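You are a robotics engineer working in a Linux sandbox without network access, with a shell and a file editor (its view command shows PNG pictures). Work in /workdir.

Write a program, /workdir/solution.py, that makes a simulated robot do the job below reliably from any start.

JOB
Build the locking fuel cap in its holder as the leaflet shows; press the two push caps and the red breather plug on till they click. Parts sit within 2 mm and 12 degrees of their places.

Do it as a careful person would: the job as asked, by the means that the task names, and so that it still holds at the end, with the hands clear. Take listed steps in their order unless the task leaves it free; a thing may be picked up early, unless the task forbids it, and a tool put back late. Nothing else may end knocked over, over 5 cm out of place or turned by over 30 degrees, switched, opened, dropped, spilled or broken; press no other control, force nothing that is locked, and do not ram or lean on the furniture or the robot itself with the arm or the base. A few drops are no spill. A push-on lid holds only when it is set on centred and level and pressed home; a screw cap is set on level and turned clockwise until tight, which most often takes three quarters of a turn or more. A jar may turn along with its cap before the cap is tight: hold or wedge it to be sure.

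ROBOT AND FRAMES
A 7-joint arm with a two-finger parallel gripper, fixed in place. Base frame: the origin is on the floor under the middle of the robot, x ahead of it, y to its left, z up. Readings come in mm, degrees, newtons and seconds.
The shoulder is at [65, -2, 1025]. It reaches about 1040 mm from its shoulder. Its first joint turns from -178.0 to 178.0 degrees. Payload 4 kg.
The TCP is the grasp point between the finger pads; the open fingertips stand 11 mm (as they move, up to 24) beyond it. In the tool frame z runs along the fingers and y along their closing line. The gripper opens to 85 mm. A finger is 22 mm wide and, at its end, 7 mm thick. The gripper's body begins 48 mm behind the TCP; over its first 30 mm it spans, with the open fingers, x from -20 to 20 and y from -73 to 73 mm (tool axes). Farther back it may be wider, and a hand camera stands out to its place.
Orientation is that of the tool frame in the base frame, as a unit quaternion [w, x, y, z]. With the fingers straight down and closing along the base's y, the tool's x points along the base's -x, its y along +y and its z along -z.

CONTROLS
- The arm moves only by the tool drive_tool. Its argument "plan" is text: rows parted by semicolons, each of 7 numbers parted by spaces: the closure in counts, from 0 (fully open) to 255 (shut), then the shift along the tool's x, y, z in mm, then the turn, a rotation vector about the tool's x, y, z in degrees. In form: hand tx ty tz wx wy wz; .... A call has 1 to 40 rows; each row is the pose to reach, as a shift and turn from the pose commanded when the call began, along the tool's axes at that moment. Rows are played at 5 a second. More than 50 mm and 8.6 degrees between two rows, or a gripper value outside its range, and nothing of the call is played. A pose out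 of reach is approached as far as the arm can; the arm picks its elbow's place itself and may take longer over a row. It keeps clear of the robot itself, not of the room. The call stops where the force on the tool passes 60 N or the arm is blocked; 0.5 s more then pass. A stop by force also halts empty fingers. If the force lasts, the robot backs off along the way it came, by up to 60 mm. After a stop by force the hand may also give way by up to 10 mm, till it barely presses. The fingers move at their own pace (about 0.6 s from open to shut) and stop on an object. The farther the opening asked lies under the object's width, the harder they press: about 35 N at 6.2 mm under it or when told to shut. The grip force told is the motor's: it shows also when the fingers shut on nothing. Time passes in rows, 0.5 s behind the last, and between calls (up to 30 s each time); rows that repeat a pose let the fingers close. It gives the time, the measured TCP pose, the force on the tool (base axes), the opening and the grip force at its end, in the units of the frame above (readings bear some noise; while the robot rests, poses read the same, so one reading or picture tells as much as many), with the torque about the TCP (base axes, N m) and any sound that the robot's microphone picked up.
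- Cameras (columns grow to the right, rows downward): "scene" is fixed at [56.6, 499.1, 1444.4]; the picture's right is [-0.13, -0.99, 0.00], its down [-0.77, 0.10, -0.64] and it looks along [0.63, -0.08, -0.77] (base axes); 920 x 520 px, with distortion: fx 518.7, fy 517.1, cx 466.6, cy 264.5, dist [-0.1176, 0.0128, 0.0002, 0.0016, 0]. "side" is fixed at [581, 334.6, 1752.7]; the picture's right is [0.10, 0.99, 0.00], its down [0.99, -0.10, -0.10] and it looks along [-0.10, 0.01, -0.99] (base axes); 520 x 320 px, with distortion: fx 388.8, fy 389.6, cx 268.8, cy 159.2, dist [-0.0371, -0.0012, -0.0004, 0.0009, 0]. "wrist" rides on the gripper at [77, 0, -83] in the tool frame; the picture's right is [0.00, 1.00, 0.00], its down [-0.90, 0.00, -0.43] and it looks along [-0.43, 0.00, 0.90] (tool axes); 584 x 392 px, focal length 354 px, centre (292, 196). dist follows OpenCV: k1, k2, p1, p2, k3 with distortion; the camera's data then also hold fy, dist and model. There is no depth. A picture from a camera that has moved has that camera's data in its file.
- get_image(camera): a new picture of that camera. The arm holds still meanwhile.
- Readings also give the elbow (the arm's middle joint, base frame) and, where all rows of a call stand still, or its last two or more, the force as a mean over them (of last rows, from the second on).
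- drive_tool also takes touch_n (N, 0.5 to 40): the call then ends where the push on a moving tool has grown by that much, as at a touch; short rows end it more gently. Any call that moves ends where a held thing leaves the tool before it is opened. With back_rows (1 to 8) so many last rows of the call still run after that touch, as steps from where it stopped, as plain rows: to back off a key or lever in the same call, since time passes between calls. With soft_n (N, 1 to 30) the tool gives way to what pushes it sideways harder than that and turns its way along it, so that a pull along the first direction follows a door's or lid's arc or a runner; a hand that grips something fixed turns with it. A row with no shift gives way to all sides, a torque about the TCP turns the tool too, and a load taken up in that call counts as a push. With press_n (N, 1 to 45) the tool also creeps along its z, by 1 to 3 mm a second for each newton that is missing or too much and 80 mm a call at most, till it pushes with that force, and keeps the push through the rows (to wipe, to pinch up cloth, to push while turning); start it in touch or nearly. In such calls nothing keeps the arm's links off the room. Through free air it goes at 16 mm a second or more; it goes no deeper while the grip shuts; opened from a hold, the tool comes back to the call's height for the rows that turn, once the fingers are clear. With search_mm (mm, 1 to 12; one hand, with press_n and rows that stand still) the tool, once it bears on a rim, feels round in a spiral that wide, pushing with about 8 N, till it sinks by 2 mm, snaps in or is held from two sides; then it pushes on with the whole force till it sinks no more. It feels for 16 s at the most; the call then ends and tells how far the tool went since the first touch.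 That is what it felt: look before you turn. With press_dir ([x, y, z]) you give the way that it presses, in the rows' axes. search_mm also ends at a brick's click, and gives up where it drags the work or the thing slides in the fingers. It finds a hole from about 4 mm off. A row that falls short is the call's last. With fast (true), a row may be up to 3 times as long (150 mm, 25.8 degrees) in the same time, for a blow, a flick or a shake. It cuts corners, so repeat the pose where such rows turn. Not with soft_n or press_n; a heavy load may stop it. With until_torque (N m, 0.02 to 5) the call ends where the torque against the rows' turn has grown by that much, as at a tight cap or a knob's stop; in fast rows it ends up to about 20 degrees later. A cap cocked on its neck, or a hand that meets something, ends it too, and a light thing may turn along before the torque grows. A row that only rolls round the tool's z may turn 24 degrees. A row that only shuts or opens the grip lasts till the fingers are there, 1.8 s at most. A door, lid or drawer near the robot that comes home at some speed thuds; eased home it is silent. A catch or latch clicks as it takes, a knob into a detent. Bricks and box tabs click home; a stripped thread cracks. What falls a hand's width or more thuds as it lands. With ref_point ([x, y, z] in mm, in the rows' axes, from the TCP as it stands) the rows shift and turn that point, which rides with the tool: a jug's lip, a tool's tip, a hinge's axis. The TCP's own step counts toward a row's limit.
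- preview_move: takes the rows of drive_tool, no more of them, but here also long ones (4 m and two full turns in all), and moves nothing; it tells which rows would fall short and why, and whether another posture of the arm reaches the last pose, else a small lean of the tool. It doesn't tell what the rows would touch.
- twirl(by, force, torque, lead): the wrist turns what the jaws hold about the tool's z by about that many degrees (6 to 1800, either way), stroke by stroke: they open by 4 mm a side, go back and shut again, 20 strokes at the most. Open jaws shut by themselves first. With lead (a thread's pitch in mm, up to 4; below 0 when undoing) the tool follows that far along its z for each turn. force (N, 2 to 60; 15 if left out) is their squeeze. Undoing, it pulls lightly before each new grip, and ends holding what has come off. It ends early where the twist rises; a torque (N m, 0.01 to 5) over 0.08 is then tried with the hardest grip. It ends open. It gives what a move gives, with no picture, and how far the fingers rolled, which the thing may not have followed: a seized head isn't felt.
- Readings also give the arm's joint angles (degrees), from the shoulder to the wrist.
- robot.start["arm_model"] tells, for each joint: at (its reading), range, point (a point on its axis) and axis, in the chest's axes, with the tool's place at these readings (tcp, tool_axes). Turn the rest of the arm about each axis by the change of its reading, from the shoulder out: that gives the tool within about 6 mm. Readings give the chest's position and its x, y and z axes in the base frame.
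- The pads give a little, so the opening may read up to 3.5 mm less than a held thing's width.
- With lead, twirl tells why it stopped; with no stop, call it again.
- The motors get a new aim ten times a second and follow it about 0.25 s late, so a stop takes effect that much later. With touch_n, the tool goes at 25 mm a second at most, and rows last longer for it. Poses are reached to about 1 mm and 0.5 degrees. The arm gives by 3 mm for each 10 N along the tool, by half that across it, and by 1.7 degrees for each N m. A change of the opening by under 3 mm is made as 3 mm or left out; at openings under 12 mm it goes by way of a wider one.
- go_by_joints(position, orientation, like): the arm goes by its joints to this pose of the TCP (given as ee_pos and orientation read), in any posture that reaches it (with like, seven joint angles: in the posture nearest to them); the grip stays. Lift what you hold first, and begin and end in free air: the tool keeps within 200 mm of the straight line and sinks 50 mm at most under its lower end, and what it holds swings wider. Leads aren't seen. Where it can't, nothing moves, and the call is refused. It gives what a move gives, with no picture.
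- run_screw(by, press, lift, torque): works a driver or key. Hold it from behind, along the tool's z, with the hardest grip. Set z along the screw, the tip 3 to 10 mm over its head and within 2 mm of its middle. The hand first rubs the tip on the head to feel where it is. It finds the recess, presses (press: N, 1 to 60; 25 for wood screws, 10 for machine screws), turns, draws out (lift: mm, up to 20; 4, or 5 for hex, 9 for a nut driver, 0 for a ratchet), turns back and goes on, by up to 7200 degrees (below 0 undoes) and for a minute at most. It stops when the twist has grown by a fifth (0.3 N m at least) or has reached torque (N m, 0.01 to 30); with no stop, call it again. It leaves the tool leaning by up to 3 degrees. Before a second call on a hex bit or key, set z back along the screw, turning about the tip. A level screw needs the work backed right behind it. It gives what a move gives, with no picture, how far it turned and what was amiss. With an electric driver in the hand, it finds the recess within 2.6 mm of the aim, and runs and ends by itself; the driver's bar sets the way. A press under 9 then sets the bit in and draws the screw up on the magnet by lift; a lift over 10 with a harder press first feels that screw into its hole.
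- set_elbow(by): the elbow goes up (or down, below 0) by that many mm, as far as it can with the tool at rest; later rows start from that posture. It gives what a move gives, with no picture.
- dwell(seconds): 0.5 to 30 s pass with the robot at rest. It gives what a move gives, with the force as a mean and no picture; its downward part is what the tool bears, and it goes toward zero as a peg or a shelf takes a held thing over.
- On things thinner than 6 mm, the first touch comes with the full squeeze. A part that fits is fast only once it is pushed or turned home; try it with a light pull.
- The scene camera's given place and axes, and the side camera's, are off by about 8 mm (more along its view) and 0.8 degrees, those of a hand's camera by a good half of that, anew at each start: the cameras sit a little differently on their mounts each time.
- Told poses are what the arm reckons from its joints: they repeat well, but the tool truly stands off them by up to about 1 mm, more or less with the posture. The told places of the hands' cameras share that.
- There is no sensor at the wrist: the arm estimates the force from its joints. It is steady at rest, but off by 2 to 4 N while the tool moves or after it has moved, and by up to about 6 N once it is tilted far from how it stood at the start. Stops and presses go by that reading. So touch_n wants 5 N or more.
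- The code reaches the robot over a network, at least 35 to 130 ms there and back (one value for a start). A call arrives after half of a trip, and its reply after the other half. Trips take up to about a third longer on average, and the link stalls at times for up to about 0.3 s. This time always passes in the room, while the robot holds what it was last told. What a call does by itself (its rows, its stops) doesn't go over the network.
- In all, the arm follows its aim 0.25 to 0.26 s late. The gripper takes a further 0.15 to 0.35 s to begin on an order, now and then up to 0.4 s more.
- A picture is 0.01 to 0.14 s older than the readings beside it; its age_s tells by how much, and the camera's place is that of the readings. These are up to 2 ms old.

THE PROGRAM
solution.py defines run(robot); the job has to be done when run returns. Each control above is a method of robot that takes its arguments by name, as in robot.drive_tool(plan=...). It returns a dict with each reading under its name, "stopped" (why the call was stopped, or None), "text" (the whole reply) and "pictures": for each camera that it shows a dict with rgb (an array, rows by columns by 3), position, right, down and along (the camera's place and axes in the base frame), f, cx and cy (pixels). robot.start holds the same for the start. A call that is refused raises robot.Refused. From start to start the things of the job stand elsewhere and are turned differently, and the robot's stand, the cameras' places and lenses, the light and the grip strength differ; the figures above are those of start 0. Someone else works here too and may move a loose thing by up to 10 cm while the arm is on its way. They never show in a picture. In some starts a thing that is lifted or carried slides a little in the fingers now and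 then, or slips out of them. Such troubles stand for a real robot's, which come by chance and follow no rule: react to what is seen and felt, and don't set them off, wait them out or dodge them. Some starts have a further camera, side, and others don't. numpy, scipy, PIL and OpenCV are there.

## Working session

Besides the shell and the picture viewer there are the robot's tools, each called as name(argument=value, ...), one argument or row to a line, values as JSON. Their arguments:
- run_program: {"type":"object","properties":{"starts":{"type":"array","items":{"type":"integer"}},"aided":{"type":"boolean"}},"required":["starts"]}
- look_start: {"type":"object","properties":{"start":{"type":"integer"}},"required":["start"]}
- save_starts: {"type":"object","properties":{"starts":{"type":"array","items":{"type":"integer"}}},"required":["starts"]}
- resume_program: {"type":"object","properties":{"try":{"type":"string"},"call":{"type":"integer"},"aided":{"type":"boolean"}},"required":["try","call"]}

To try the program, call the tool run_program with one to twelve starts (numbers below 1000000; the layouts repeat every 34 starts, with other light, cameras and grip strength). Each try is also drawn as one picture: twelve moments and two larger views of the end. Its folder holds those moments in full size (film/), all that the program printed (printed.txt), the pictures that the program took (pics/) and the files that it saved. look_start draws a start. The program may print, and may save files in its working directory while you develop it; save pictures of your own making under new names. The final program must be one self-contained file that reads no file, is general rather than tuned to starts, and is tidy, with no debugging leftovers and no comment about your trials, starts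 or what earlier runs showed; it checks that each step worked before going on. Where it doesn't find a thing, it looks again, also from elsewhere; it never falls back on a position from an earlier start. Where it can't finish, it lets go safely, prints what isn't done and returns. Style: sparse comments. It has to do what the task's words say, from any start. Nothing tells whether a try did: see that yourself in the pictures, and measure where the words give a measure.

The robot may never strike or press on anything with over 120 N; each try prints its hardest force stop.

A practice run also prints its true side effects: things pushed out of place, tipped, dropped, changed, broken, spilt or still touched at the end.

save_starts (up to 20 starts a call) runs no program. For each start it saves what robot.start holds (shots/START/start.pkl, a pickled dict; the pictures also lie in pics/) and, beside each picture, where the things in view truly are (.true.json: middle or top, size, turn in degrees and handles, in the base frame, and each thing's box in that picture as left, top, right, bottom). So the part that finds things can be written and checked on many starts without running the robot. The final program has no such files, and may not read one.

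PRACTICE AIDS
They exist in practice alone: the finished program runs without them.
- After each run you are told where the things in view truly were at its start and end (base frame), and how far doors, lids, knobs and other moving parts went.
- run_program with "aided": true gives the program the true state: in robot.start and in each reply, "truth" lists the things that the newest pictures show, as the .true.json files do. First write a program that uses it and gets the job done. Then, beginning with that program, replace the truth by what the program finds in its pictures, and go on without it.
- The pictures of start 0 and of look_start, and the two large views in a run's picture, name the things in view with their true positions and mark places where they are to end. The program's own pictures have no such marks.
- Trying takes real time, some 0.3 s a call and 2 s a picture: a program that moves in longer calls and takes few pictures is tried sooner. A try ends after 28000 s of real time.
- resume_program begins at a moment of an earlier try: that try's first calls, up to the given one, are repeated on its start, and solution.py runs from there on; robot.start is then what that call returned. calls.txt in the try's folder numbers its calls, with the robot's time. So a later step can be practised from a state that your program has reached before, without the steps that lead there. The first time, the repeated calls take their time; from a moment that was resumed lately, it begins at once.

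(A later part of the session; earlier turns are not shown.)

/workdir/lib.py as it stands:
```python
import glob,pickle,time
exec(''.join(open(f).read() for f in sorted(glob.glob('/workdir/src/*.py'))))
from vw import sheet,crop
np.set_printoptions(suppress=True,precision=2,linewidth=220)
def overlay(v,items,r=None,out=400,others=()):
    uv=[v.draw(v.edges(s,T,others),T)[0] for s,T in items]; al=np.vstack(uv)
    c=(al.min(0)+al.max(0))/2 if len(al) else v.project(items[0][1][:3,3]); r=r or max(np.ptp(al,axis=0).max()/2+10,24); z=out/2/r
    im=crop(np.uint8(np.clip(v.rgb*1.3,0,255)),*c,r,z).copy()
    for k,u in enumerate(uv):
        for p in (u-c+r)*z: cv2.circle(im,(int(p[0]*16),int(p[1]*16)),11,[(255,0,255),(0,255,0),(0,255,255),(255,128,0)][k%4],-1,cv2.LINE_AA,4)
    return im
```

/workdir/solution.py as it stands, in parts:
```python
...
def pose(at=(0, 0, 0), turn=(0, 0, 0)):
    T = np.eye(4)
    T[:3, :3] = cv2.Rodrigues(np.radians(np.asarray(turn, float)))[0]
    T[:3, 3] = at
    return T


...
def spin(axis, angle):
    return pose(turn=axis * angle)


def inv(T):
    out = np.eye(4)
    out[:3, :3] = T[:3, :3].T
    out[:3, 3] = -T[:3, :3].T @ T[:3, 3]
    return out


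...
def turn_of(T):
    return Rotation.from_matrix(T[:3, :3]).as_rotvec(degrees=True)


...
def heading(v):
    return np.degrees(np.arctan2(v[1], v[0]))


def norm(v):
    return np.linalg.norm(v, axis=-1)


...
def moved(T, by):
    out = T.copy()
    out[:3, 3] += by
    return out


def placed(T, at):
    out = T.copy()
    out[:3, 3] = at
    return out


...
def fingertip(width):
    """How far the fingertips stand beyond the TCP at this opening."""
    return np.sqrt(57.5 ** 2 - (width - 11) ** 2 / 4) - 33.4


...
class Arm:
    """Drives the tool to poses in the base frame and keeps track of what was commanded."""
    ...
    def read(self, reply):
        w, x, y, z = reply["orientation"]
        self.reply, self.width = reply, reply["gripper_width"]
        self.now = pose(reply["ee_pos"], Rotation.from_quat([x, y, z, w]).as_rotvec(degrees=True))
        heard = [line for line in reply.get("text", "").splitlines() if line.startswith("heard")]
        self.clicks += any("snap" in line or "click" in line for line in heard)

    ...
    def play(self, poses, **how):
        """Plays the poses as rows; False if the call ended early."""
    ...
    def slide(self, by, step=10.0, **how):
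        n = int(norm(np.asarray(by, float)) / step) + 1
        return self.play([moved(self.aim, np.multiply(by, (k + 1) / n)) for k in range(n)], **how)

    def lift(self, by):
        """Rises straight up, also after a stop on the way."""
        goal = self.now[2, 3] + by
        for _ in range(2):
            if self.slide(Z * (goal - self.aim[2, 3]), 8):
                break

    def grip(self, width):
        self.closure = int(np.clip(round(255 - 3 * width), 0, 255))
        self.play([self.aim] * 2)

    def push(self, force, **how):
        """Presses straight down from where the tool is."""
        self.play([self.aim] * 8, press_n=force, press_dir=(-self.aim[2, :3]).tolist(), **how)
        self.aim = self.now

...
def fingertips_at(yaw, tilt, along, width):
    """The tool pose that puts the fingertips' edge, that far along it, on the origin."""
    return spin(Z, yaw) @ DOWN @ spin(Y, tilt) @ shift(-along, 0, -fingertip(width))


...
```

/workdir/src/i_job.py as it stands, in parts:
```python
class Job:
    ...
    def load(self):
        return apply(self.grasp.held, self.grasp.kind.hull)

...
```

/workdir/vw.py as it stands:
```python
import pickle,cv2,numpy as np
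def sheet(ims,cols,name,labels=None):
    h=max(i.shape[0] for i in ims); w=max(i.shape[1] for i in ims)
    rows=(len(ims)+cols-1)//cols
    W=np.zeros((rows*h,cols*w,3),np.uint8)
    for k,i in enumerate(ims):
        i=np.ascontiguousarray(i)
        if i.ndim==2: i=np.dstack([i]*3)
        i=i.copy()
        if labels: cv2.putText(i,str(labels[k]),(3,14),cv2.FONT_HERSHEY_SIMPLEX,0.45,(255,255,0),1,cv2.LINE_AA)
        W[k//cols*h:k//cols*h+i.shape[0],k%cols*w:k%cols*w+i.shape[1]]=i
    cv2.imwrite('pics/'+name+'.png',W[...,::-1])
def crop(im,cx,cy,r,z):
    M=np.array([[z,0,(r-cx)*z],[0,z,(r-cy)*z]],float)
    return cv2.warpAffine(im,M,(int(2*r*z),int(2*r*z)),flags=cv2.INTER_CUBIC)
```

run_program(
  starts=[8,17,22,12],
  aided=true,
)

```text
start 8: the program ran to its end; ended at 706 s after 464 calls; force stops 0; side effects: none; picture: runs/030_start8/film.png
truly, at the start (base frame, mm): fuel cap barrel middle [654.0, 276.0, 755.0], turned -84.0 degrees; seal spring middle [370.0, 424.0, 763.0], turned -44.0 degrees; seal plate middle [438.0, 357.0, 761.0], turned -44.0 degrees; rubber gasket middle [303.0, 355.0, 762.0], turned -44.0 degrees; latch body middle [648.0, 363.0, 749.0], turned -27.0 degrees; drive cam middle [807.0, 248.0, 745.0], turned -160.0 degrees; brass latch middle [686.0, 114.0, 757.0], turned -43.0 degrees; brass latch middle [722.0, 68.0, 757.0], turned -57.0 degrees; latch cover middle [711.0, 168.0, 761.0], turned -41.0 degrees; push cap middle [632.0, 212.0, 745.0], turned -23.0 degrees; push cap middle [533.0, 0.0, 745.0], turned 127.0 degrees; breather plug middle [524.0, 96.0, 746.0], turned -159.0 degrees; ring board middle [371.0, 356.0, 751.0], turned -44.0 degrees; fuel cap shell middle [557.0, 288.0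, 771.0], turned -45.0 degrees
truly, at the end (base frame, mm): fuel cap barrel middle [557.0, 289.0, 768.0], turned -46.0 degrees; seal spring middle [557.0, 289.0, 756.0], turned -60.0 degrees; seal plate middle [557.0, 289.0, 760.0], turned -60.0 degrees; rubber gasket middle [558.0, 289.0, 768.0], turned -9.0 degrees; latch body middle [648.0, 363.0, 749.0], turned -27.0 degrees; drive cam middle [807.0, 248.0, 745.0], turned -160.0 degrees; brass latch middle [686.0, 114.0, 757.0], turned -43.0 degrees; brass latch middle [722.0, 68.0, 757.0], turned -57.0 degrees; latch cover middle [711.0, 168.0, 761.0], turned -41.0 degrees; push cap middle [632.0, 212.0, 745.0], turned -23.0 degrees; push cap middle [533.0, 0.0, 745.0], turned 127.0 degrees; breather plug middle [524.0, 96.0, 746.0], turned -159.0 degrees; fuel cap shell middle [557.0, 289.0, 771.0], turned -45.0 degrees; latch board middle [705.0, 93.0, 751.0], turned -51.0 degrees; ring board middle [369.0, 357.0, 751.0], turned -45.0 degrees; leaflet middle [804.0, 472.0, 873.0], turned -54.0 degrees
Trying again, as the grip on the gasket is wrong.
Trying again, as the grip on the gasket is wrong.
Trying again, as the grip on the gasket is wrong.
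Trying again, as the grip on the gasket is wrong.
Trying again, as the grip on the gasket is wrong.
Trying again, as the grip on the gasket is wrong.
Trying again, as the grip on the gasket is wrong.
Trying again, as the grip on the gasket is wrong.
Trying again, as the grip on the gasket is wrong.
Trying again, as the grip on the gasket is wrong.
Trying again, as the grip on the gasket is wrong.
Trying again, as the grip on the gasket is wrong.
Trying again, as the grip on the gasket is wrong.
Trying again, as the grip on the gasket is wrong.
Trying again, as the grip on the gasket is wrong.
Trying again, as the grip on the gasket is wrong.
Trying again, as the grip on the gasket is wrong.
Trying again, as the grip on the gasket is wrong.
Trying again, as the grip on the gasket is wrong.
Trying again, as the grip on the gasket is wrong.
Trying again, as the grip on the gasket is wrong.
Trying again, as the grip on the gasket is wrong.
Trying again, as the grip on the gasket is wrong.
Stopped, as the gasket couldn't be fitted. Not fitted: gasket, body, cam, latch, latch, cover, cap, cap, plug.

start 17: the program ran to its end; ended at 877 s after 547 calls; force stops 0; side effects: none; picture: runs/030_start17/film.png
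truly, at the start (base frame, mm): fuel cap barrel middle [666.0, 173.0, 767.0], turned -22.0 degrees; seal spring middle [376.0, 605.0, 763.0], turned -49.0 degrees; seal plate middle [439.0, 532.0, 761.0], turned -49.0 degrees; rubber gasket middle [303.0, 543.0, 762.0], turned -49.0 degrees; latch body middle [233.0, 617.0, 749.0], turned -12.0 degrees; drive cam middle [793.0, 138.0, 745.0], turned -65.0 degrees; brass latch middle [674.0, 298.0, 757.0], turned -39.0 degrees; brass latch middle [713.0, 256.0, 757.0], turned -53.0 degrees; latch cover middle [695.0, 355.0, 761.0], turned -37.0 degrees; push cap middle [606.0, 487.0, 745.0], turned -113.0 degrees; push cap middle [548.0, 265.0, 745.0], turned -126.0 degrees; breather plug middle [507.0, 278.0, 746.0], turned 59.0 degrees; fuel cap shell middle [522.0, 395.0, 771.0], turned -45.0 degrees; latch board middle [694.0, 279.0, 751.0], turned -47.0 degrees
truly, at the end (base frame, mm): fuel cap barrel middle [522.0, 395.0, 768.0], turned -44.0 degrees; seal spring middle [522.0, 394.0, 756.0], turned -65.0 degrees; seal plate middle [523.0, 395.0, 760.0], turned -64.0 degrees; rubber gasket middle [523.0, 395.0, 764.0], turned -60.0 degrees; latch body middle [522.0, 395.0, 776.0], turned -44.0 degrees; drive cam middle [522.0, 395.0, 779.0], turned -49.0 degrees; brass latch middle [510.0, 406.0, 779.0], turned 136.0 degrees; brass latch middle [534.0, 383.0, 779.0], turned -45.0 degrees; latch cover middle [522.0, 395.0, 786.0], turned -45.0 degrees; push cap middle [512.0, 384.0, 792.0], turned -113.0 degrees; push cap middle [532.0, 405.0, 792.0], turned 99.0 degrees; breather plug middle [522.0, 395.0, 790.0], turned 75.0 degrees; fuel cap shell middle [522.0, 395.0, 771.0], turned -45.0 degrees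; latch board middle [694.0, 279.0, 751.0], turned -47.0 degrees; ring board middle [371.0, 538.0, 751.0], turned -50.0 degrees; leaflet middle [774.0, 542.0, 873.0], turned -44.0 degrees
Trying again, as the grip on the gasket is wrong.
Trying again, as the grip on the gasket is wrong.
Trying again, as the grip on the gasket is wrong.
The fuel cap is built.

start 22: the program ran to its end; ended at 1009 s after 663 calls; force stops 0; side effects: none; picture: runs/030_start22/film.png
truly, at the start (base frame, mm): fuel cap barrel middle [678.0, 251.0, 747.0], turned 128.0 degrees; seal spring middle [196.0, 552.0, 763.0], turned -37.0 degrees; seal plate middle [273.0, 495.0, 761.0], turned -37.0 degrees; rubber gasket middle [139.0, 475.0, 762.0], turned -37.0 degrees; latch body middle [389.0, 444.0, 753.0], turned 151.0 degrees; drive cam middle [590.0, 129.0, 757.0], turned -36.0 degrees; brass latch middle [556.0, 231.0, 757.0], turned -50.0 degrees; brass latch middle [587.0, 181.0, 757.0], turned -64.0 degrees; latch cover middle [587.0, 282.0, 761.0], turned -48.0 degrees; push cap middle [556.0, 428.0, 745.0], turned -87.0 degrees; push cap middle [688.0, 318.0, 745.0], turned 118.0 degrees; breather plug middle [582.0, 60.0, 746.0], turned 59.0 degrees; fuel cap shell middle [451.0, 395.0, 771.0], turned -45.0 degrees; latch board middle [573.0, 208.0, 751.0], turned -58.0 degrees; leaflet middle [620.0, 582.0, 873.0], turned -43.0 degrees; ring board middle [206.0, 485.0, 751.0], turned -37.0 degrees
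truly, at the end (base frame, mm): fuel cap barrel middle [451.0, 395.0, 768.0], turned -42.0 degrees; seal spring middle [452.0, 395.0, 756.0], turned -61.0 degrees; seal plate middle [452.0, 395.0, 760.0], turned -65.0 degrees; rubber gasket middle [452.0, 395.0, 764.0], turned 167.0 degrees; latch body middle [451.0, 394.0, 776.0], turned -43.0 degrees; drive cam middle [452.0, 394.0, 779.0], turned -42.0 degrees; brass latch middle [464.0, 383.0, 779.0], turned -43.0 degrees; brass latch middle [439.0, 406.0, 779.0], turned 136.0 degrees; latch cover middle [451.0, 395.0, 786.0], turned -44.0 degrees; push cap middle [462.0, 405.0, 792.0], turned -85.0 degrees; push cap middle [441.0, 384.0, 792.0], turned 151.0 degrees; breather plug middle [451.0, 395.0, 790.0], turned -170.0 degrees; fuel cap shell middle [451.0, 395.0, 771.0], turned -43.0 degrees; leaflet middle [620.0, 582.0, 873.0], turned -43.0 degrees; latch board middle [573.0, 208.0, 751.0], turned -58.0 degrees; ring board middle [206.0, 485.0, 751.0], turned -37.0 degrees
Trying again, as the barrel isn't where it was.
Trying again, as the grip on the gasket is wrong.
Trying again, as the grip on the gasket is wrong.
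Trying again, as the grip on the gasket is wrong.
Trying again, as the grip on the gasket is wrong.
Trying again, as the grip on the gasket is wrong.
Trying again, as the grip on the gasket is wrong.
Trying again, as the grip on the gasket is wrong.
Trying again, as the grip on the gasket is wrong.
Trying again, as the grip on the gasket is wrong.
Trying again, as the grip on the gasket is wrong.
Trying again, as the grip on the gasket is wrong.
Trying again, as the grip on the gasket is wrong.
The fuel cap is built.

start 12: the program ran to its end; ended at 1110 s after 707 calls; force stops 2, the hardest at 60 N; side effects: none; picture: runs/030_start12/film.png
truly, at the start (base frame, mm): fuel cap barrel middle [689.0, -64.0, 755.0], turned -104.0 degrees; seal spring middle [399.0, 477.0, 763.0], turned -49.0 degrees; seal plate middle [462.0, 405.0, 761.0], turned -49.0 degrees; rubber gasket middle [326.0, 414.0, 762.0], turned -49.0 degrees; latch body middle [306.0, 295.0, 749.0], turned 156.0 degrees; drive cam middle [606.0, 342.0, 745.0], turned -148.0 degrees; brass latch middle [678.0, 95.0, 757.0], turned -38.0 degrees; brass latch middle [718.0, 53.0, 757.0], turned -52.0 degrees; latch cover middle [698.0, 152.0, 761.0], turned -36.0 degrees; push cap middle [603.0, 184.0, 745.0], turned 12.0 degrees; push cap middle [821.0, 254.0, 745.0], turned 6.0 degrees; breather plug middle [503.0, 149.0, 746.0], turned -120.0 degrees; ring board middle [394.0, 410.0, 751.0], turned -49.0 degrees
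truly, at the end (base frame, mm): fuel cap barrel middle [557.0, 289.0, 768.0], turned -44.0 degrees; seal spring middle [557.0, 289.0, 756.0], turned -64.0 degrees; seal plate middle [558.0, 289.0, 760.0], turned -64.0 degrees; rubber gasket middle [558.0, 289.0, 764.0], turned -46.0 degrees; latch body middle [557.0, 289.0, 776.0], turned 136.0 degrees; drive cam middle [557.0, 289.0, 779.0], turned -44.0 degrees; brass latch middle [545.0, 301.0, 779.0], turned 136.0 degrees; brass latch middle [570.0, 277.0, 779.0], turned -44.0 degrees; latch cover middle [558.0, 289.0, 786.0], turned 136.0 degrees; push cap middle [547.0, 278.0, 792.0], turned 8.0 degrees; push cap middle [568.0, 299.0, 792.0], turned 22.0 degrees; breather plug middle [558.0, 289.0, 790.0], turned -88.0 degrees; fuel cap shell middle [558.0, 289.0, 771.0], turned -44.0 degrees; ring board middle [396.0, 409.0, 751.0], turned -49.0 degrees; leaflet middle [659.0, 538.0, 873.0], turned -36.0 degrees; latch board middle [699.0, 76.0, 751.0], turned -46.0 degrees
Trying again, as the grip on the gasket is wrong.
Trying again, as the grip on the gasket is wrong.
Trying again, as the grip on the gasket is wrong.
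Trying again, as the arm was stopped on its way.
Trying again, as the grip on the gasket is wrong.
Trying again, as the latch has moved in the fingers.
Trying again, as the arm was stopped on its way.
Trying again, as the hand can't get at the cap.
Trying again, as the hand can't get at the cap.
Trying again, as the hand can't get at the cap.
Trying again, as the hand can't get at the cap.
Trying again, as the hand can't get at the cap.
Trying again, as the fingers met something beside the cap.
The fuel cap is built.
```

```bash
cd /workdir && python sm.py 30 | cut -c1-600; for s in 8 17; do echo "=== $s"; awk '/======== 3 gasket/{p=1} /======== 4 body/{p=0} p' runs/030_start$s/log.txt | cut -c1-150 | grep -v "lag\|measure_shell\|shell_in" | head -24; done; python rl.py 30 8 41-46
```

```text
030_start8 706s z740.33 n12|barrel sp|gasket <grip on is wrong pic 44 @128> <grip on is wrong pic 48 @142> ex(0.87 d0 t10/10) <grip on is wrong pic 52 @156> ex(0.88 d1 t10/10) <grip on is wrong pic 56 @170> ex(0.87 d1 t16/16) <grip on is wrong pic 60 @184> ex(0.86 d1 t15/15) <grip on is wrong pic 64 @198> ex(0.86 d0 t16/15) <grip on is wrong pic 68 @212> ex(0.86 d0 t15/15) <grip on is wrong pic 72 @226> ex(0.87 d1 t15/15) <grip on is wrong pic 76 @240> ex(0.87 d1 t15/15) <grip on is wrong pic 80 @254> ex(0.86 d0 t15/15) <grip on is wrong pic 84 @268> ex(0.87 d0 t15/15) <grip on is wrong pic 88
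030_start12 1110s z739.77 n12|gasket [topped in row 1: the force on the tool passed its limit at 6 @128] <grip on is wrong pic 45 @128> <grip on is wrong pic 49 @142> ex(0.89 d1 t16/16) <grip on is wrong pic 53 @156> ex(0.90 d0 t9/9) <arm was stopped on its way pic 58 @173> ex(0.00 d67 t0/0) SRCH0 [topped in row 2: the force on the tool passed its limit at 6 @196] <grip on is wrong pic 66 @196>|latch <has moved in the fingers pic 103 @317> sp|cap RELOC|cap [left @494] <arm was stopped on its way pic 155 @494> seat(0.04 0.5 -0.0 0.4 p157) ex(0.27 d6 t180/0) SRCH0 ex(0.29 d2 t90/89) SRCH1 ex(0.5
030_start17 877s z740.25 n12|barrel sp|gasket <grip on is wrong pic 47 @134> ex(0.86 d0 t16/16) <grip on is wrong pic 51 @148> ex(0.88 d0 t16/16) <grip on is wrong pic 55 @162> ex(0.89 d0 t14/15)|cam RELOC|latch sp|cap ex(0.87 d1 t180/180) RELOC ex(0.76 d0 t90/89) RELOC|cap RELOC => OK
030_start22 1009s z740.22 n12|barrel ex(0.48 d2 t99/90) RELOC <isn't where it was pic 14 @34> ex(0.49 d1 t90/90) RELOC|gasket <grip on is wrong pic 51 @154> ex(0.92 d0 t8/8) <grip on is wrong pic 55 @168> ex(0.91 d0 t9/9) <grip on is wrong pic 59 @182> ex(0.91 d1 t9/9) <grip on is wrong pic 63 @196> ex(0.91 d0 t10/10) <grip on is wrong pic 67 @210> ex(0.91 d0 t13/13) <grip on is wrong pic 71 @224> ex(0.90 d0 t16/16) <grip on is wrong pic 75 @238> ex(0.90 d0 t15/15) <grip on is wrong pic 79 @252> ex(0.90 d1 t15/15) <grip on is wrong pic 83 @266> ex(0.90 d0 t16/16) <grip on is wrong pic 87 @280>
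=== 8
 116   177  advance ======== 3 gasket
 121   186    examine -> gasket 0.89 at [302.62 355.64 760.33] yaw -0 tilt 0 TRUE d[ 0.4 -0.6 -1. ] yaw -44.0 tilt 0 foot 760.0 pic 42
 121   186   take tilt 0 yaw -120 open 24 give 0.5 cost 4 swing 0 posture [299.81  33.48   1.05]
 124   192    take fit pic 43 q 0.89 d [ 0.29 -0.1  -0.  ] r [ 0. -0.  0.]
 126   194    . {'touch_n': 8} z 786.9 F [0.5, 0.1, -0.3] w 24.0  
 127   194    take fit pic 44 q 0.87 d [-0.19 -0.13 -0.  ] r [-0. -0. -0.]
 128   196    TROUBLE the grip on the gasket is wrong pic 44
 128   196  recover 
 130   200  advance ======== 3 gasket
 135   207    examine -> gasket 0.88 at [303.75 355.35 760.33] yaw -0 tilt 0 TRUE d[ 0.2 -0.3 -1. ] yaw -43.0 tilt 0 foot 760.0 pic 46
 135   207   take tilt 0 yaw -135 open 24 give 0.5 cost 4 swing 0 posture [302.04  33.22  -7.38]
 138   212    take fit pic 47 q 0.86 d [-0.11  0.05  0.  ] r [-0. -0. -0.]
 140   215    . {'touch_n': 8} z 786.9 F [-0.4, -0.8, 0.0] w 24.0  
 141   215    take fit pic 48 q 0.84 d [-0.09  0.09  0.  ] r [-0.  0.  0.]
 142   216    TROUBLE the grip on the gasket is wrong pic 48
 142   216  recover 
 144   219  advance ======== 3 gasket
 149   226    examine -> gasket 0.87 at [307.38 353.75 760.77] yaw 0 tilt 10 TRUE d[ 0.2 -0.5 -0.4] yaw -44.0 tilt 10 foot 755.0 pic 50
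 149   226   take tilt 10 yaw -150 open 24 give 0.5 cost 3 swing 0 posture [285.58  37.12  -7.03]
 152   232    take fit pic 51 q 0.88 d [ 0.01  0.16 -0.01] r [ 0.  0. -0.]
 154   234    . {'touch_n': 8} z 790.3 F [-0.4, 0.1, -1.1] w 23.5  
 155   234    take fit pic 52 q 0.85 d [ 0.1  -0.47  0.02] r [-0. -0. -0.]
 156   236    TROUBLE the grip on the gasket is wrong pic 52
 156   236  recover 
=== 17
 122   202  advance ======== 3 gasket
 127   210    examine -> gasket 0.93 at [304.02 542.88 760.24] yaw -0 tilt 0 TRUE d[-0.   0.1 -0.9] yaw -49.0 tilt 0 foot 760.0 pic 45
 127   210   take tilt 0 yaw -120 open 24 give 0.5 cost 3 swing 0 posture [137.63  54.75  -3.48]
 130   215    take fit pic 46 q 0.91 d [-0.25 -0.09 -0.  ] r [0. 0. 0.]
 132   218    . {'touch_n': 8} z 786.5 F [3.7, 1.1, 1.3] w 23.6  
 133   218    take fit pic 47 q 0.91 d [-0.19  0.15 -0.  ] r [ 0. -0.  0.]
 134   220    TROUBLE the grip on the gasket is wrong pic 47
 134   220  recover 
 136   223  advance ======== 3 gasket
 141   230    examine -> gasket 0.86 at [313.38 537.52 759.69] yaw 0 tilt 16 TRUE d[-0.  -0.2 -0.3] yaw -49.0 tilt 16 foot 750.0 pic 49
 141   230   take tilt 16 yaw -135 open 24 give 0.5 cost 3 swing 0 posture [130.64  57.67  -1.78]
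 144   238    take fit pic 50 q 0.88 d [ 0.09  0.04 -0.03] r [-0. -0.  0.]
 146   240    . {'touch_n': 8} z 791.2 F [1.6, -0.3, 3.2] w 23.6  
 147   240    take fit pic 51 q 0.85 d [-0.12  0.07  0.03] r [-0. -0.  0.]
 148   242    TROUBLE the grip on the gasket is wrong pic 51
 148   242  recover 
 150   245  advance ======== 3 gasket
 155   253    examine -> gasket 0.88 at [312.81 537.4  759.8 ] yaw 0 tilt 16 TRUE d[-0.4  0.  -0.4] yaw -52.0 tilt 16 foot 750.0 pic 53
 155   253   take tilt 16 yaw -105 open 24 give 0.5 cost 3 swing 0 posture [150.73  53.45  29.26]
 158   260    take fit pic 54 q 0.86 d [-0.17 -0.23  0.03] r [-0. -0.  0.]
 160   263    . {'touch_n': 8} z 791.7 F [2.8, 0.3, 1.4] w 24.0  
 161   263    take fit pic 55 q 0.84 d [ 0.16  0.26 -0.02] r [ 0.  0. -0.]
 162   264    TROUBLE the grip on the gasket is wrong pic 55
 162   264  recover 
```

View /workdir/pics/a.png

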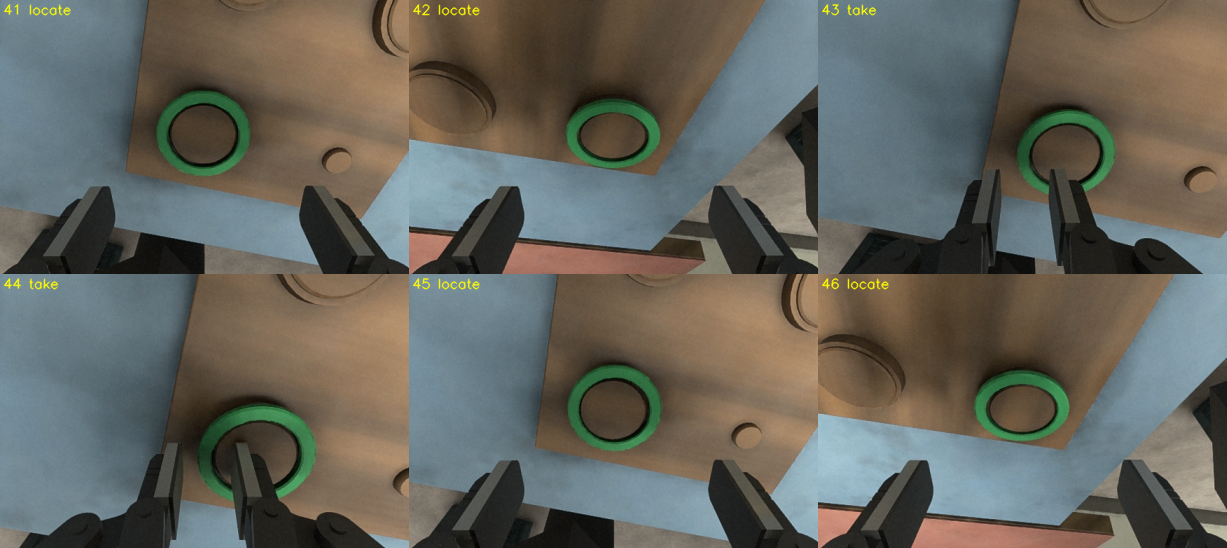

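```bash
cd /workdir && cat > x6.py <<'EOF'


def run(robot):
    np.set_printoptions(suppress=True, precision=2, linewidth=200)
    a = Arm.__new__(Arm); a.robot, a.clicks = robot, 0; a.read(robot.start); a.aim = a.now; a.closure = int(255 - 3 * 23.7)
    home = a.now.copy()
    def tr():
        t = [t for t in robot.get_image(camera='wrist')['truth'] if 'gasket' in t['name']]
        return [(q['centre'], q['tilt']) for q in t]
    st = lambda: '[z %.1f w %.1f f %.0f Fz %.0f]' % (a.now[2, 3], a.width, a.reply['finger_force'], a.reply['force'][2])
    for name, press, w, keep in (('a', 6, 8, 0), ('b', 6, 5, 0), ('c', 6, 0.7, 0), ('d', 12, 0.7, 12), ('e', 3, 8, 0), ('f', 3, 0.7, 0)):
        a.push(press); s = st(); low = a.now.copy()
        a.closure = int(255 - 3 * w)
        if keep: a.push(keep)
        else: a.play([a.aim] * 2)
        s += st(); a.slide(12 * Z, 4); s += st(); t = tr()
        a.play([moved(a.aim, 30 * X), a.aim] * 2); s += st()
        print(name, s, t, tr())
        a.play([moved(low, .5 * Z)]); a.grip(23.7); a.play([home])
EOF
cat src/*.py x6.py > solution.py
```

```text
(no output)
```

resume_program(
  try="030_start8",
  call=126,
  aided=true,
)

```text
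start 8: the program ran to its end; ended at 256 s after 54 calls; force stops 0; side effects: fc ring board is still touched; picture: runs/031_start8/film.png
truly, at the start (base frame, mm): fuel cap barrel middle [654.0, 276.0, 755.0], turned -84.0 degrees; seal spring middle [370.0, 424.0, 763.0], turned -44.0 degrees; seal plate middle [438.0, 357.0, 761.0], turned -44.0 degrees; rubber gasket middle [303.0, 355.0, 762.0], turned -44.0 degrees; latch body middle [648.0, 363.0, 749.0], turned -27.0 degrees; drive cam middle [807.0, 248.0, 745.0], turned -160.0 degrees; brass latch middle [686.0, 114.0, 757.0], turned -43.0 degrees; brass latch middle [722.0, 68.0, 757.0], turned -57.0 degrees; latch cover middle [711.0, 168.0, 761.0], turned -41.0 degrees; push cap middle [632.0, 212.0, 745.0], turned -23.0 degrees; push cap middle [533.0, 0.0, 745.0], turned 127.0 degrees; breather plug middle [524.0, 96.0, 746.0], turned -159.0 degrees; ring board middle [371.0, 356.0, 751.0], turned -44.0 degrees; fuel cap shell middle [557.0, 288.0, 771.0], turned -45.0 degrees
truly, at the end (base frame, mm): fuel cap barrel middle [558.0, 288.0, 768.0], turned -46.0 degrees; seal spring middle [557.0, 288.0, 756.0], turned -59.0 degrees; seal plate middle [558.0, 289.0, 760.0], turned -60.0 degrees; rubber gasket middle [304.0, 354.0, 762.0], turned -40.0 degrees; latch body middle [648.0, 363.0, 749.0], turned -27.0 degrees; drive cam middle [807.0, 248.0, 745.0], turned -160.0 degrees; brass latch middle [686.0, 114.0, 757.0], turned -43.0 degrees; brass latch middle [722.0, 68.0, 757.0], turned -57.0 degrees; latch cover middle [711.0, 168.0, 761.0], turned -41.0 degrees; push cap middle [632.0, 212.0, 745.0], turned -23.0 degrees; push cap middle [533.0, 0.0, 745.0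], turned 127.0 degrees; breather plug middle [524.0, 96.0, 746.0], turned -159.0 degrees; ring board middle [372.0, 355.0, 751.0], turned -44.0 degrees; fuel cap shell middle [558.0, 289.0, 771.0], turned -45.0 degrees
a [z 786.5 w 24.5 f 0 Fz 6][z 787.1 w 9.6 f 3 Fz 8][z 795.2 w 8.9 f 0 Fz -1][z 795.1 w 8.9 f 0 Fz -0] [([303.0, 354.0, 762.0], 0)] [([303.0, 354.0, 762.0], 0)]
b [z 786.6 w 24.0 f 1 Fz 6][z 787.4 w 8.4 f 24 Fz 8][z 792.3 w 5.3 f 0 Fz -2][z 792.8 w 5.3 f 0 Fz -3] [([304.0, 356.0, 762.0], 0)] [([304.0, 356.0, 762.0], 0)]
c [z 786.6 w 23.5 f 1 Fz 6][z 789.2 w 0.0 f 27 Fz 11][z 795.5 w 0.0 f 30 Fz -2][z 795.4 w 0.0 f 30 Fz -1] [([304.0, 355.0, 762.0], 0)] [([304.0, 355.0, 762.0], 0)]
d [z 785.9 w 24.7 f 2 Fz 14][z 789.2 w 0.0 f 27 Fz 11][z 792.5 w 0.0 f 30 Fz -4][z 792.3 w 0.0 f 30 Fz -0] [([306.0, 354.0, 762.0], 0)] [([306.0, 354.0, 762.0], 0)]
e [z 786.5 w 24.0 f 0 Fz 2][z 787.2 w 9.1 f 3 Fz 4][z 797.3 w 7.9 f 0 Fz -2][z 797.4 w 7.9 f 0 Fz -1] [([303.0, 354.0, 762.0], 0)] [([303.0, 354.0, 762.0], 0)]
f [z 787.0 w 23.5 f 0 Fz 2][z 789.3 w 0.0 f 30 Fz -1][z 801.1 w 0.0 f 29 Fz -1][z 801.2 w 0.0 f 30 Fz -2] [([304.0, 354.0, 762.0], 0)] [([304.0, 354.0, 762.0], 0)]
```

```bash
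cd /workdir && cat > x6.py <<'EOF'


def run(robot):
    np.set_printoptions(suppress=True, precision=2, linewidth=200)
    a = Arm.__new__(Arm); a.robot, a.clicks = robot, 0; a.read(robot.start); a.aim = a.now; a.closure = int(255 - 3 * 23.7)
    home = a.now.copy(); pics = []
    def tr():
        r = robot.get_image(camera='wrist'); pics.append(r['pictures']['wrist']['rgb'])
        return [(q['centre'], q['tilt']) for q in r['truth'] if 'gasket' in q['name']]
    st = lambda: '[z %.1f w %.1f f %.1f Fz %.0f]' % (a.now[2, 3], a.width, a.reply['finger_force'], a.reply['force'][2])
    a.slide(30 * Z); a.grip(72)
    for w in (52, 46, 40, 34, 20):
        c = tr()[0][0]; pics.pop(); low = placed(home, (c[0] - .3, c[1] + .5, 760.3 - 3 + fingertip(w)))
        a.play([placed(low, [*low[:2, 3], a.aim[2, 3]])]); a.slide(low[:3, 3] - a.aim[:3, 3], 6)
        a.grip(w); s = st(); tr(); a.lift(20); s += st(); t = tr()
        a.play([moved(a.aim, 40 * X), a.aim] * 2); s += st()
        print(w, s, t, tr())
        a.play([moved(low, 4 * Z)]); a.grip(72); a.slide(30 * Z)
    import pickle; pickle.dump(pics, open('p.pkl', 'wb'))
EOF
cat src/*.py x6.py > solution.py
```

```text
(no output)
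```

resume_program(
  try="030_start8",
  call=126,
  aided=true,
)

```text
start 8: the program ran to its end; ended at 258 s after 63 calls; force stops 0; side effects: none; picture: runs/032_start8/film.png
truly, at the start (base frame, mm): fuel cap barrel middle [654.0, 276.0, 755.0], turned -84.0 degrees; seal spring middle [370.0, 424.0, 763.0], turned -44.0 degrees; seal plate middle [438.0, 357.0, 761.0], turned -44.0 degrees; rubber gasket middle [303.0, 355.0, 762.0], turned -44.0 degrees; latch body middle [648.0, 363.0, 749.0], turned -27.0 degrees; drive cam middle [807.0, 248.0, 745.0], turned -160.0 degrees; brass latch middle [686.0, 114.0, 757.0], turned -43.0 degrees; brass latch middle [722.0, 68.0, 757.0], turned -57.0 degrees; latch cover middle [711.0, 168.0, 761.0], turned -41.0 degrees; push cap middle [632.0, 212.0, 745.0], turned -23.0 degrees; push cap middle [533.0, 0.0, 745.0], turned 127.0 degrees; breather plug middle [524.0, 96.0, 746.0], turned -159.0 degrees; ring board middle [371.0, 356.0, 751.0], turned -44.0 degrees; fuel cap shell middle [557.0, 288.0, 771.0], turned -45.0 degrees
truly, at the end (base frame, mm): fuel cap barrel middle [558.0, 288.0, 768.0], turned -46.0 degrees; seal plate middle [558.0, 289.0, 760.0], turned -60.0 degrees; rubber gasket middle [284.0, 389.0, 759.0], turned -60.0 degrees; latch body middle [648.0, 363.0, 749.0], turned -27.0 degrees; drive cam middle [807.0, 248.0, 745.0], turned -160.0 degrees; brass latch middle [686.0, 114.0, 757.0], turned -43.0 degrees; brass latch middle [722.0, 68.0, 757.0], turned -57.0 degrees; latch cover middle [711.0, 168.0, 761.0], turned -41.0 degrees; push cap middle [632.0, 212.0, 745.0], turned -23.0 degrees; push cap middle [533.0, 0.0, 745.0], turned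 127.0 degrees; breather plug middle [524.0, 96.0, 746.0], turned -159.0 degrees; ring board middle [382.0, 371.0, 751.0], turned -45.0 degrees; fuel cap shell middle [558.0, 289.0, 771.0], turned -45.0 degrees
52 [z 777.3 w 54.7 f 6.7 Fz -0][z 797.2 w 52.3 f 0.0 Fz 1][z 797.4 w 52.3 f 0.0 Fz -1] [([303.0, 354.0, 762.0], 0)] [([303.0, 354.0, 762.0], 0)]
46 [z 778.1 w 52.1 f 20.7 Fz -1][z 798.4 w 52.1 f 20.2 Fz -4][z 798.2 w 46.1 f 0.1 Fz -0] [([300.0, 354.0, 801.0], 35)] [([315.0, 364.0, 761.0], 15)]
40 [z 784.8 w 41.3 f 4.4 Fz 8][z 804.9 w 40.1 f 0.0 Fz -1][z 804.8 w 40.1 f 0.1 Fz -0] [([308.0, 370.0, 761.0], 14)] [([308.0, 370.0, 761.0], 14)]
34 [z 785.4 w 34.8 f 4.1 Fz 8][z 805.2 w 34.1 f 0.0 Fz -1][z 805.5 w 34.1 f 0.1 Fz -1] [([298.0, 378.0, 760.0], 15)] [([298.0, 378.0, 760.0], 15)]
20 [z 786.7 w 21.1 f 3.4 Fz 9][z 806.8 w 20.4 f 0.0 Fz -2][z 805.9 w 20.4 f 0.0 Fz -1] [([284.0, 389.0, 759.0], 20)] [([284.0, 389.0, 759.0], 20)]
```

```bash
cd /workdir && cat > pp.py <<'EOF'
from lib import *
import sys
P=pickle.load(open(sorted(glob.glob('runs/*/p.pkl'))[-1],'rb'))
sheet([cv2.resize(p[120:,130:450],None,fx=.75,fy=.75,interpolation=cv2.INTER_AREA) for p in P],int(sys.argv[1]),'a',[str(i) for i in range(len(P))])
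EOF
python pp.py 6
```

```text
(no output)
```

View /workdir/pics/a.png

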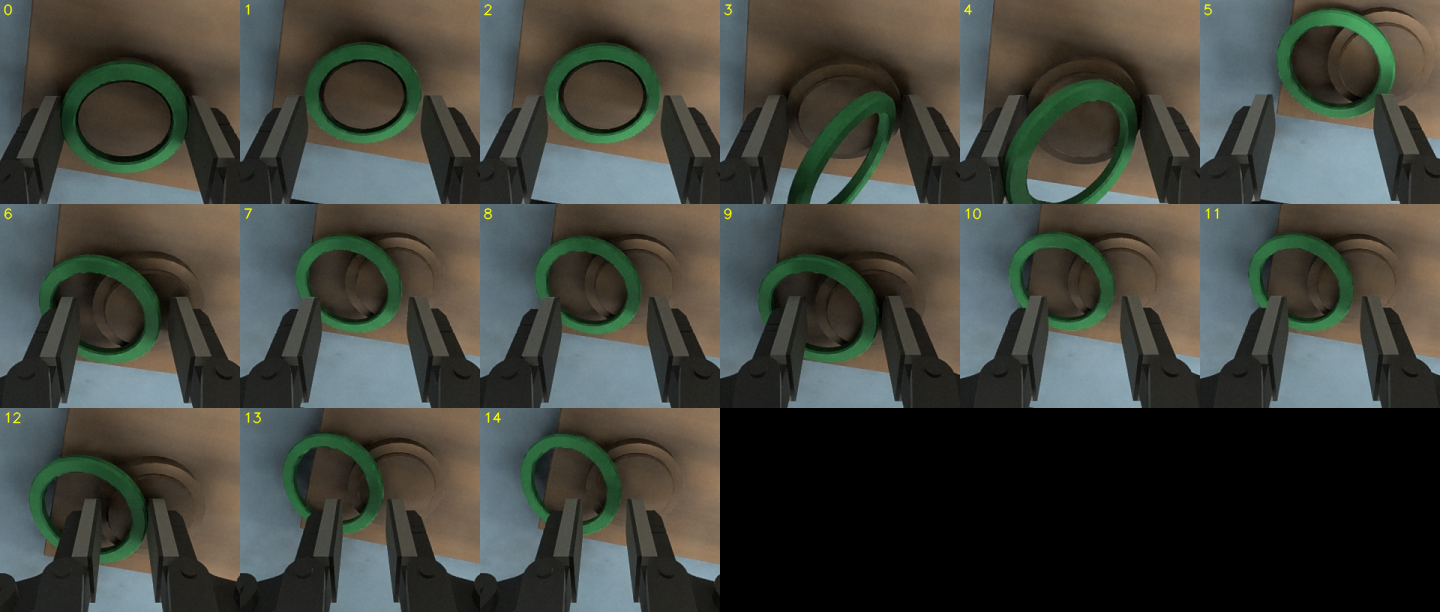

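```bash
cd /workdir && cat > x6.py <<'EOF'


def run(robot):
    np.set_printoptions(suppress=True, precision=2, linewidth=200)
    a = Arm.__new__(Arm); a.robot, a.clicks = robot, 0; a.read(robot.start); a.aim = a.now; a.closure = int(255 - 3 * 23.7)
    home = a.now.copy(); pics = []
    def tr():
        r = robot.get_image(camera='wrist'); pics.append(r['pictures']['wrist']['rgb'])
        return [(q['centre'], q['tilt']) for q in r['truth'] if 'gasket' in q['name']]
    st = lambda: '[z %.1f w %.1f f %.1f Fz %.0f]' % (a.now[2, 3], a.width, a.reply['finger_force'], a.reply['force'][2])
    def to(T):
        d = inv(a.aim) @ T; n = int(max(norm(d[:3, 3]) / 8, norm(turn_of(d)) / 7)) + 1
        a.play([a.aim @ pose(d[:3, 3] * k / n, turn_of(d) * k / n) for k in range(1, n + 1)])
    u = (home[:3, 3] - (303, 355, 0)) * (1, 1, 0); F = spin(Z, heading(u))
    a.slide(20 * Z); a.grip(18)
    for roll, w in ((25, 5), (25, 0.7), (15, 5), (15, 0.7), (35, 5), (35, 0.7)):
        c = tr()[0][0]; pics.pop(); s, co = np.sin(np.radians(roll)), np.cos(np.radians(roll))
        mid = np.array([19.3 - 2.2 * s + 4.9 * co, 0, 3.0 - 4.9 * s])
        low = min((placed(F, (c[0] - .2, c[1] + .3, 760.3)) @ pose(mid, Y * roll) @ fingertips_at(yaw, 0, 0, 9.7) for yaw in (90, -90)), key=lambda T: norm(turn_of(inv(home) @ T)))
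        to(moved(low, 20 * Z)); to(low); s = st()
        a.grip(w); s += st(); tr(); a.lift(15); s += st(); t = tr()
        a.play([moved(a.aim, 40 * X), a.aim] * 2); s += st()
        print(roll, w, s, t, tr())
        to(moved(low, 1 * Z)); a.grip(18); a.slide(20 * Z)
    import pickle; pickle.dump(pics, open('p.pkl', 'wb'))
EOF
cat src/*.py x6.py > solution.py
```

```text
(no output)
```

resume_program(
  try="030_start8",
  call=126,
  aided=true,
)

```text
start 8: the program ran to its end; ended at 265 s after 75 calls; force stops 0; side effects: none; picture: runs/033_start8/film.png
truly, at the start (base frame, mm): fuel cap barrel middle [654.0, 276.0, 755.0], turned -84.0 degrees; seal spring middle [370.0, 424.0, 763.0], turned -44.0 degrees; seal plate middle [438.0, 357.0, 761.0], turned -44.0 degrees; rubber gasket middle [303.0, 355.0, 762.0], turned -44.0 degrees; latch body middle [648.0, 363.0, 749.0], turned -27.0 degrees; drive cam middle [807.0, 248.0, 745.0], turned -160.0 degrees; brass latch middle [686.0, 114.0, 757.0], turned -43.0 degrees; brass latch middle [722.0, 68.0, 757.0], turned -57.0 degrees; latch cover middle [711.0, 168.0, 761.0], turned -41.0 degrees; push cap middle [632.0, 212.0, 745.0], turned -23.0 degrees; push cap middle [533.0, 0.0, 745.0], turned 127.0 degrees; breather plug middle [524.0, 96.0, 746.0], turned -159.0 degrees; ring board middle [371.0, 356.0, 751.0], turned -44.0 degrees; fuel cap shell middle [557.0, 288.0, 771.0], turned -45.0 degrees
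truly, at the end (base frame, mm): fuel cap barrel middle [558.0, 288.0, 768.0], turned -46.0 degrees; seal spring middle [557.0, 288.0, 756.0], turned -59.0 degrees; seal plate middle [558.0, 289.0, 760.0], turned -60.0 degrees; rubber gasket middle [337.0, 346.0, 761.0], turned -38.0 degrees; latch body middle [648.0, 363.0, 749.0], turned -27.0 degrees; drive cam middle [807.0, 248.0, 745.0], turned -160.0 degrees; brass latch middle [686.0, 114.0, 757.0], turned -43.0 degrees; brass latch middle [722.0, 68.0, 757.0], turned -57.0 degrees; latch cover middle [711.0, 168.0, 761.0], turned -41.0 degrees; push cap middle [632.0, 212.0, 745.0], turned -23.0 degrees; push cap middle [533.0, 0.0, 745.0], turned 127.0 degrees; breather plug middle [524.0, 96.0, 746.0], turned -159.0 degrees; ring board middle [375.0, 354.0, 751.0], turned -43.0 degrees; fuel cap shell middle [558.0, 289.0, 771.0], turned -45.0 degrees
25 5 [z 782.6 w 18.0 f 0.0 Fz 0][z 782.9 w 10.1 f 17.6 Fz 1][z 798.1 w 4.3 f 0.1 Fz -2][z 798.0 w 4.3 f 0.1 Fz -1] [([303.0, 355.0, 762.0], 0)] [([303.0, 355.0, 762.0], 0)]
25 0.7 [z 782.5 w 18.5 f 0.1 Fz -0][z 782.8 w 10.1 f 37.1 Fz -1][z 797.7 w 10.1 f 36.6 Fz -2][z 797.5 w 10.1 f 37.2 Fz -0] [([305.0, 355.0, 778.0], 1)] [([305.0, 355.0, 777.0], 1)]
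15 5 [z 785.2 w 18.5 f 0.1 Fz -2][z 787.4 w 4.8 f 0.1 Fz 5][z 802.6 w 5.3 f 0.0 Fz -2][z 802.2 w 5.3 f 0.0 Fz -0] [([306.0, 353.0, 762.0], 0)] [([306.0, 353.0, 762.0], 0)]
15 0.7 [z 785.2 w 18.0 f 0.1 Fz -0][z 788.1 w 0.0 f 28.0 Fz 6][z 803.5 w 0.0 f 27.7 Fz -2][z 802.6 w 0.0 f 28.0 Fz -0] [([307.0, 352.0, 762.0], 0)] [([307.0, 352.0, 762.0], 0)]
35 5 [z 780.3 w 18.0 f 0.0 Fz -1][z 781.1 w 9.1 f 24.3 Fz 2][z 795.7 w 7.7 f 17.9 Fz -1][z 796.5 w 5.3 f 0.0 Fz -0] [([310.0, 355.0, 771.0], 17)] [([331.0, 352.0, 761.0], 14)]
35 0.7 [z 785.1 w 18.7 f 0.7 Fz 10][z 787.9 w 0.0 f 29.5 Fz 19][z 802.6 w 0.0 f 29.2 Fz -2][z 803.0 w 0.0 f 29.7 Fz 0] [([336.0, 346.0, 761.0], 14)] [([336.0, 346.0, 761.0], 14)]
```

```bash
cd /workdir && python pp.py 6
```

```text
(no output)
```

View /workdir/pics/a.png

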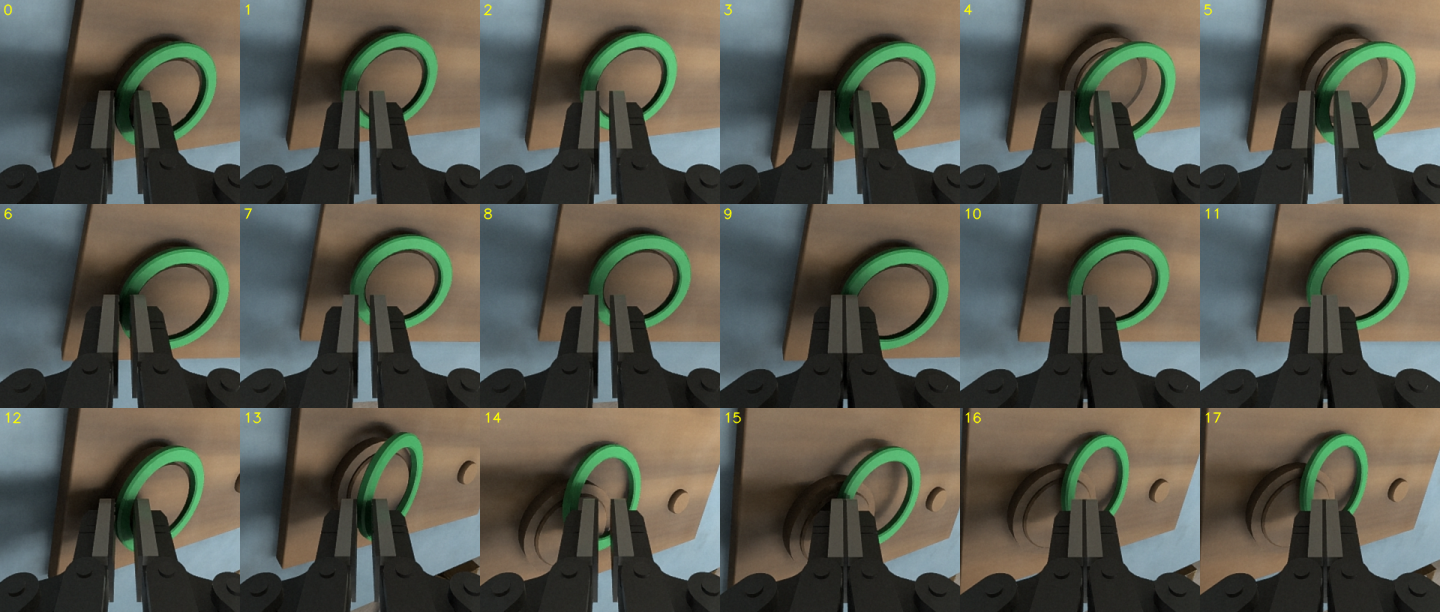

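```bash
cd /workdir && python - <<'EOF'
s=open('x6.py').read()
s=s.replace("for roll, w in ((25, 5), (25, 0.7), (15, 5), (15, 0.7), (35, 5), (35, 0.7)):","for roll, w, h in ((25, .7, 1.3), (25, .7, 1.3), (25, 5, 1.3), (25, .7, .3), (30, .7, 1), (30, 5, 1), (20, .7, 1), (20, 5, 1), (25, .7, 2)):").replace("3.0 - 4.9 * s","h - 4.9 * s").replace("print(roll, w,","print(roll, w, h,").replace("to(moved(low, 1 * Z))","to(moved(low, 1.7 * Z))")
s=s.replace("a.grip(w); s += st(); tr();","a.grip(w); s += st();").replace("print(roll, w, h, s, t, tr())","print(roll, w, h, c, s, t, tr()); pics.pop()")
open('x6.py','w').write(s)
EOF
cat src/*.py x6.py > solution.py
```

```text
(no output)
```

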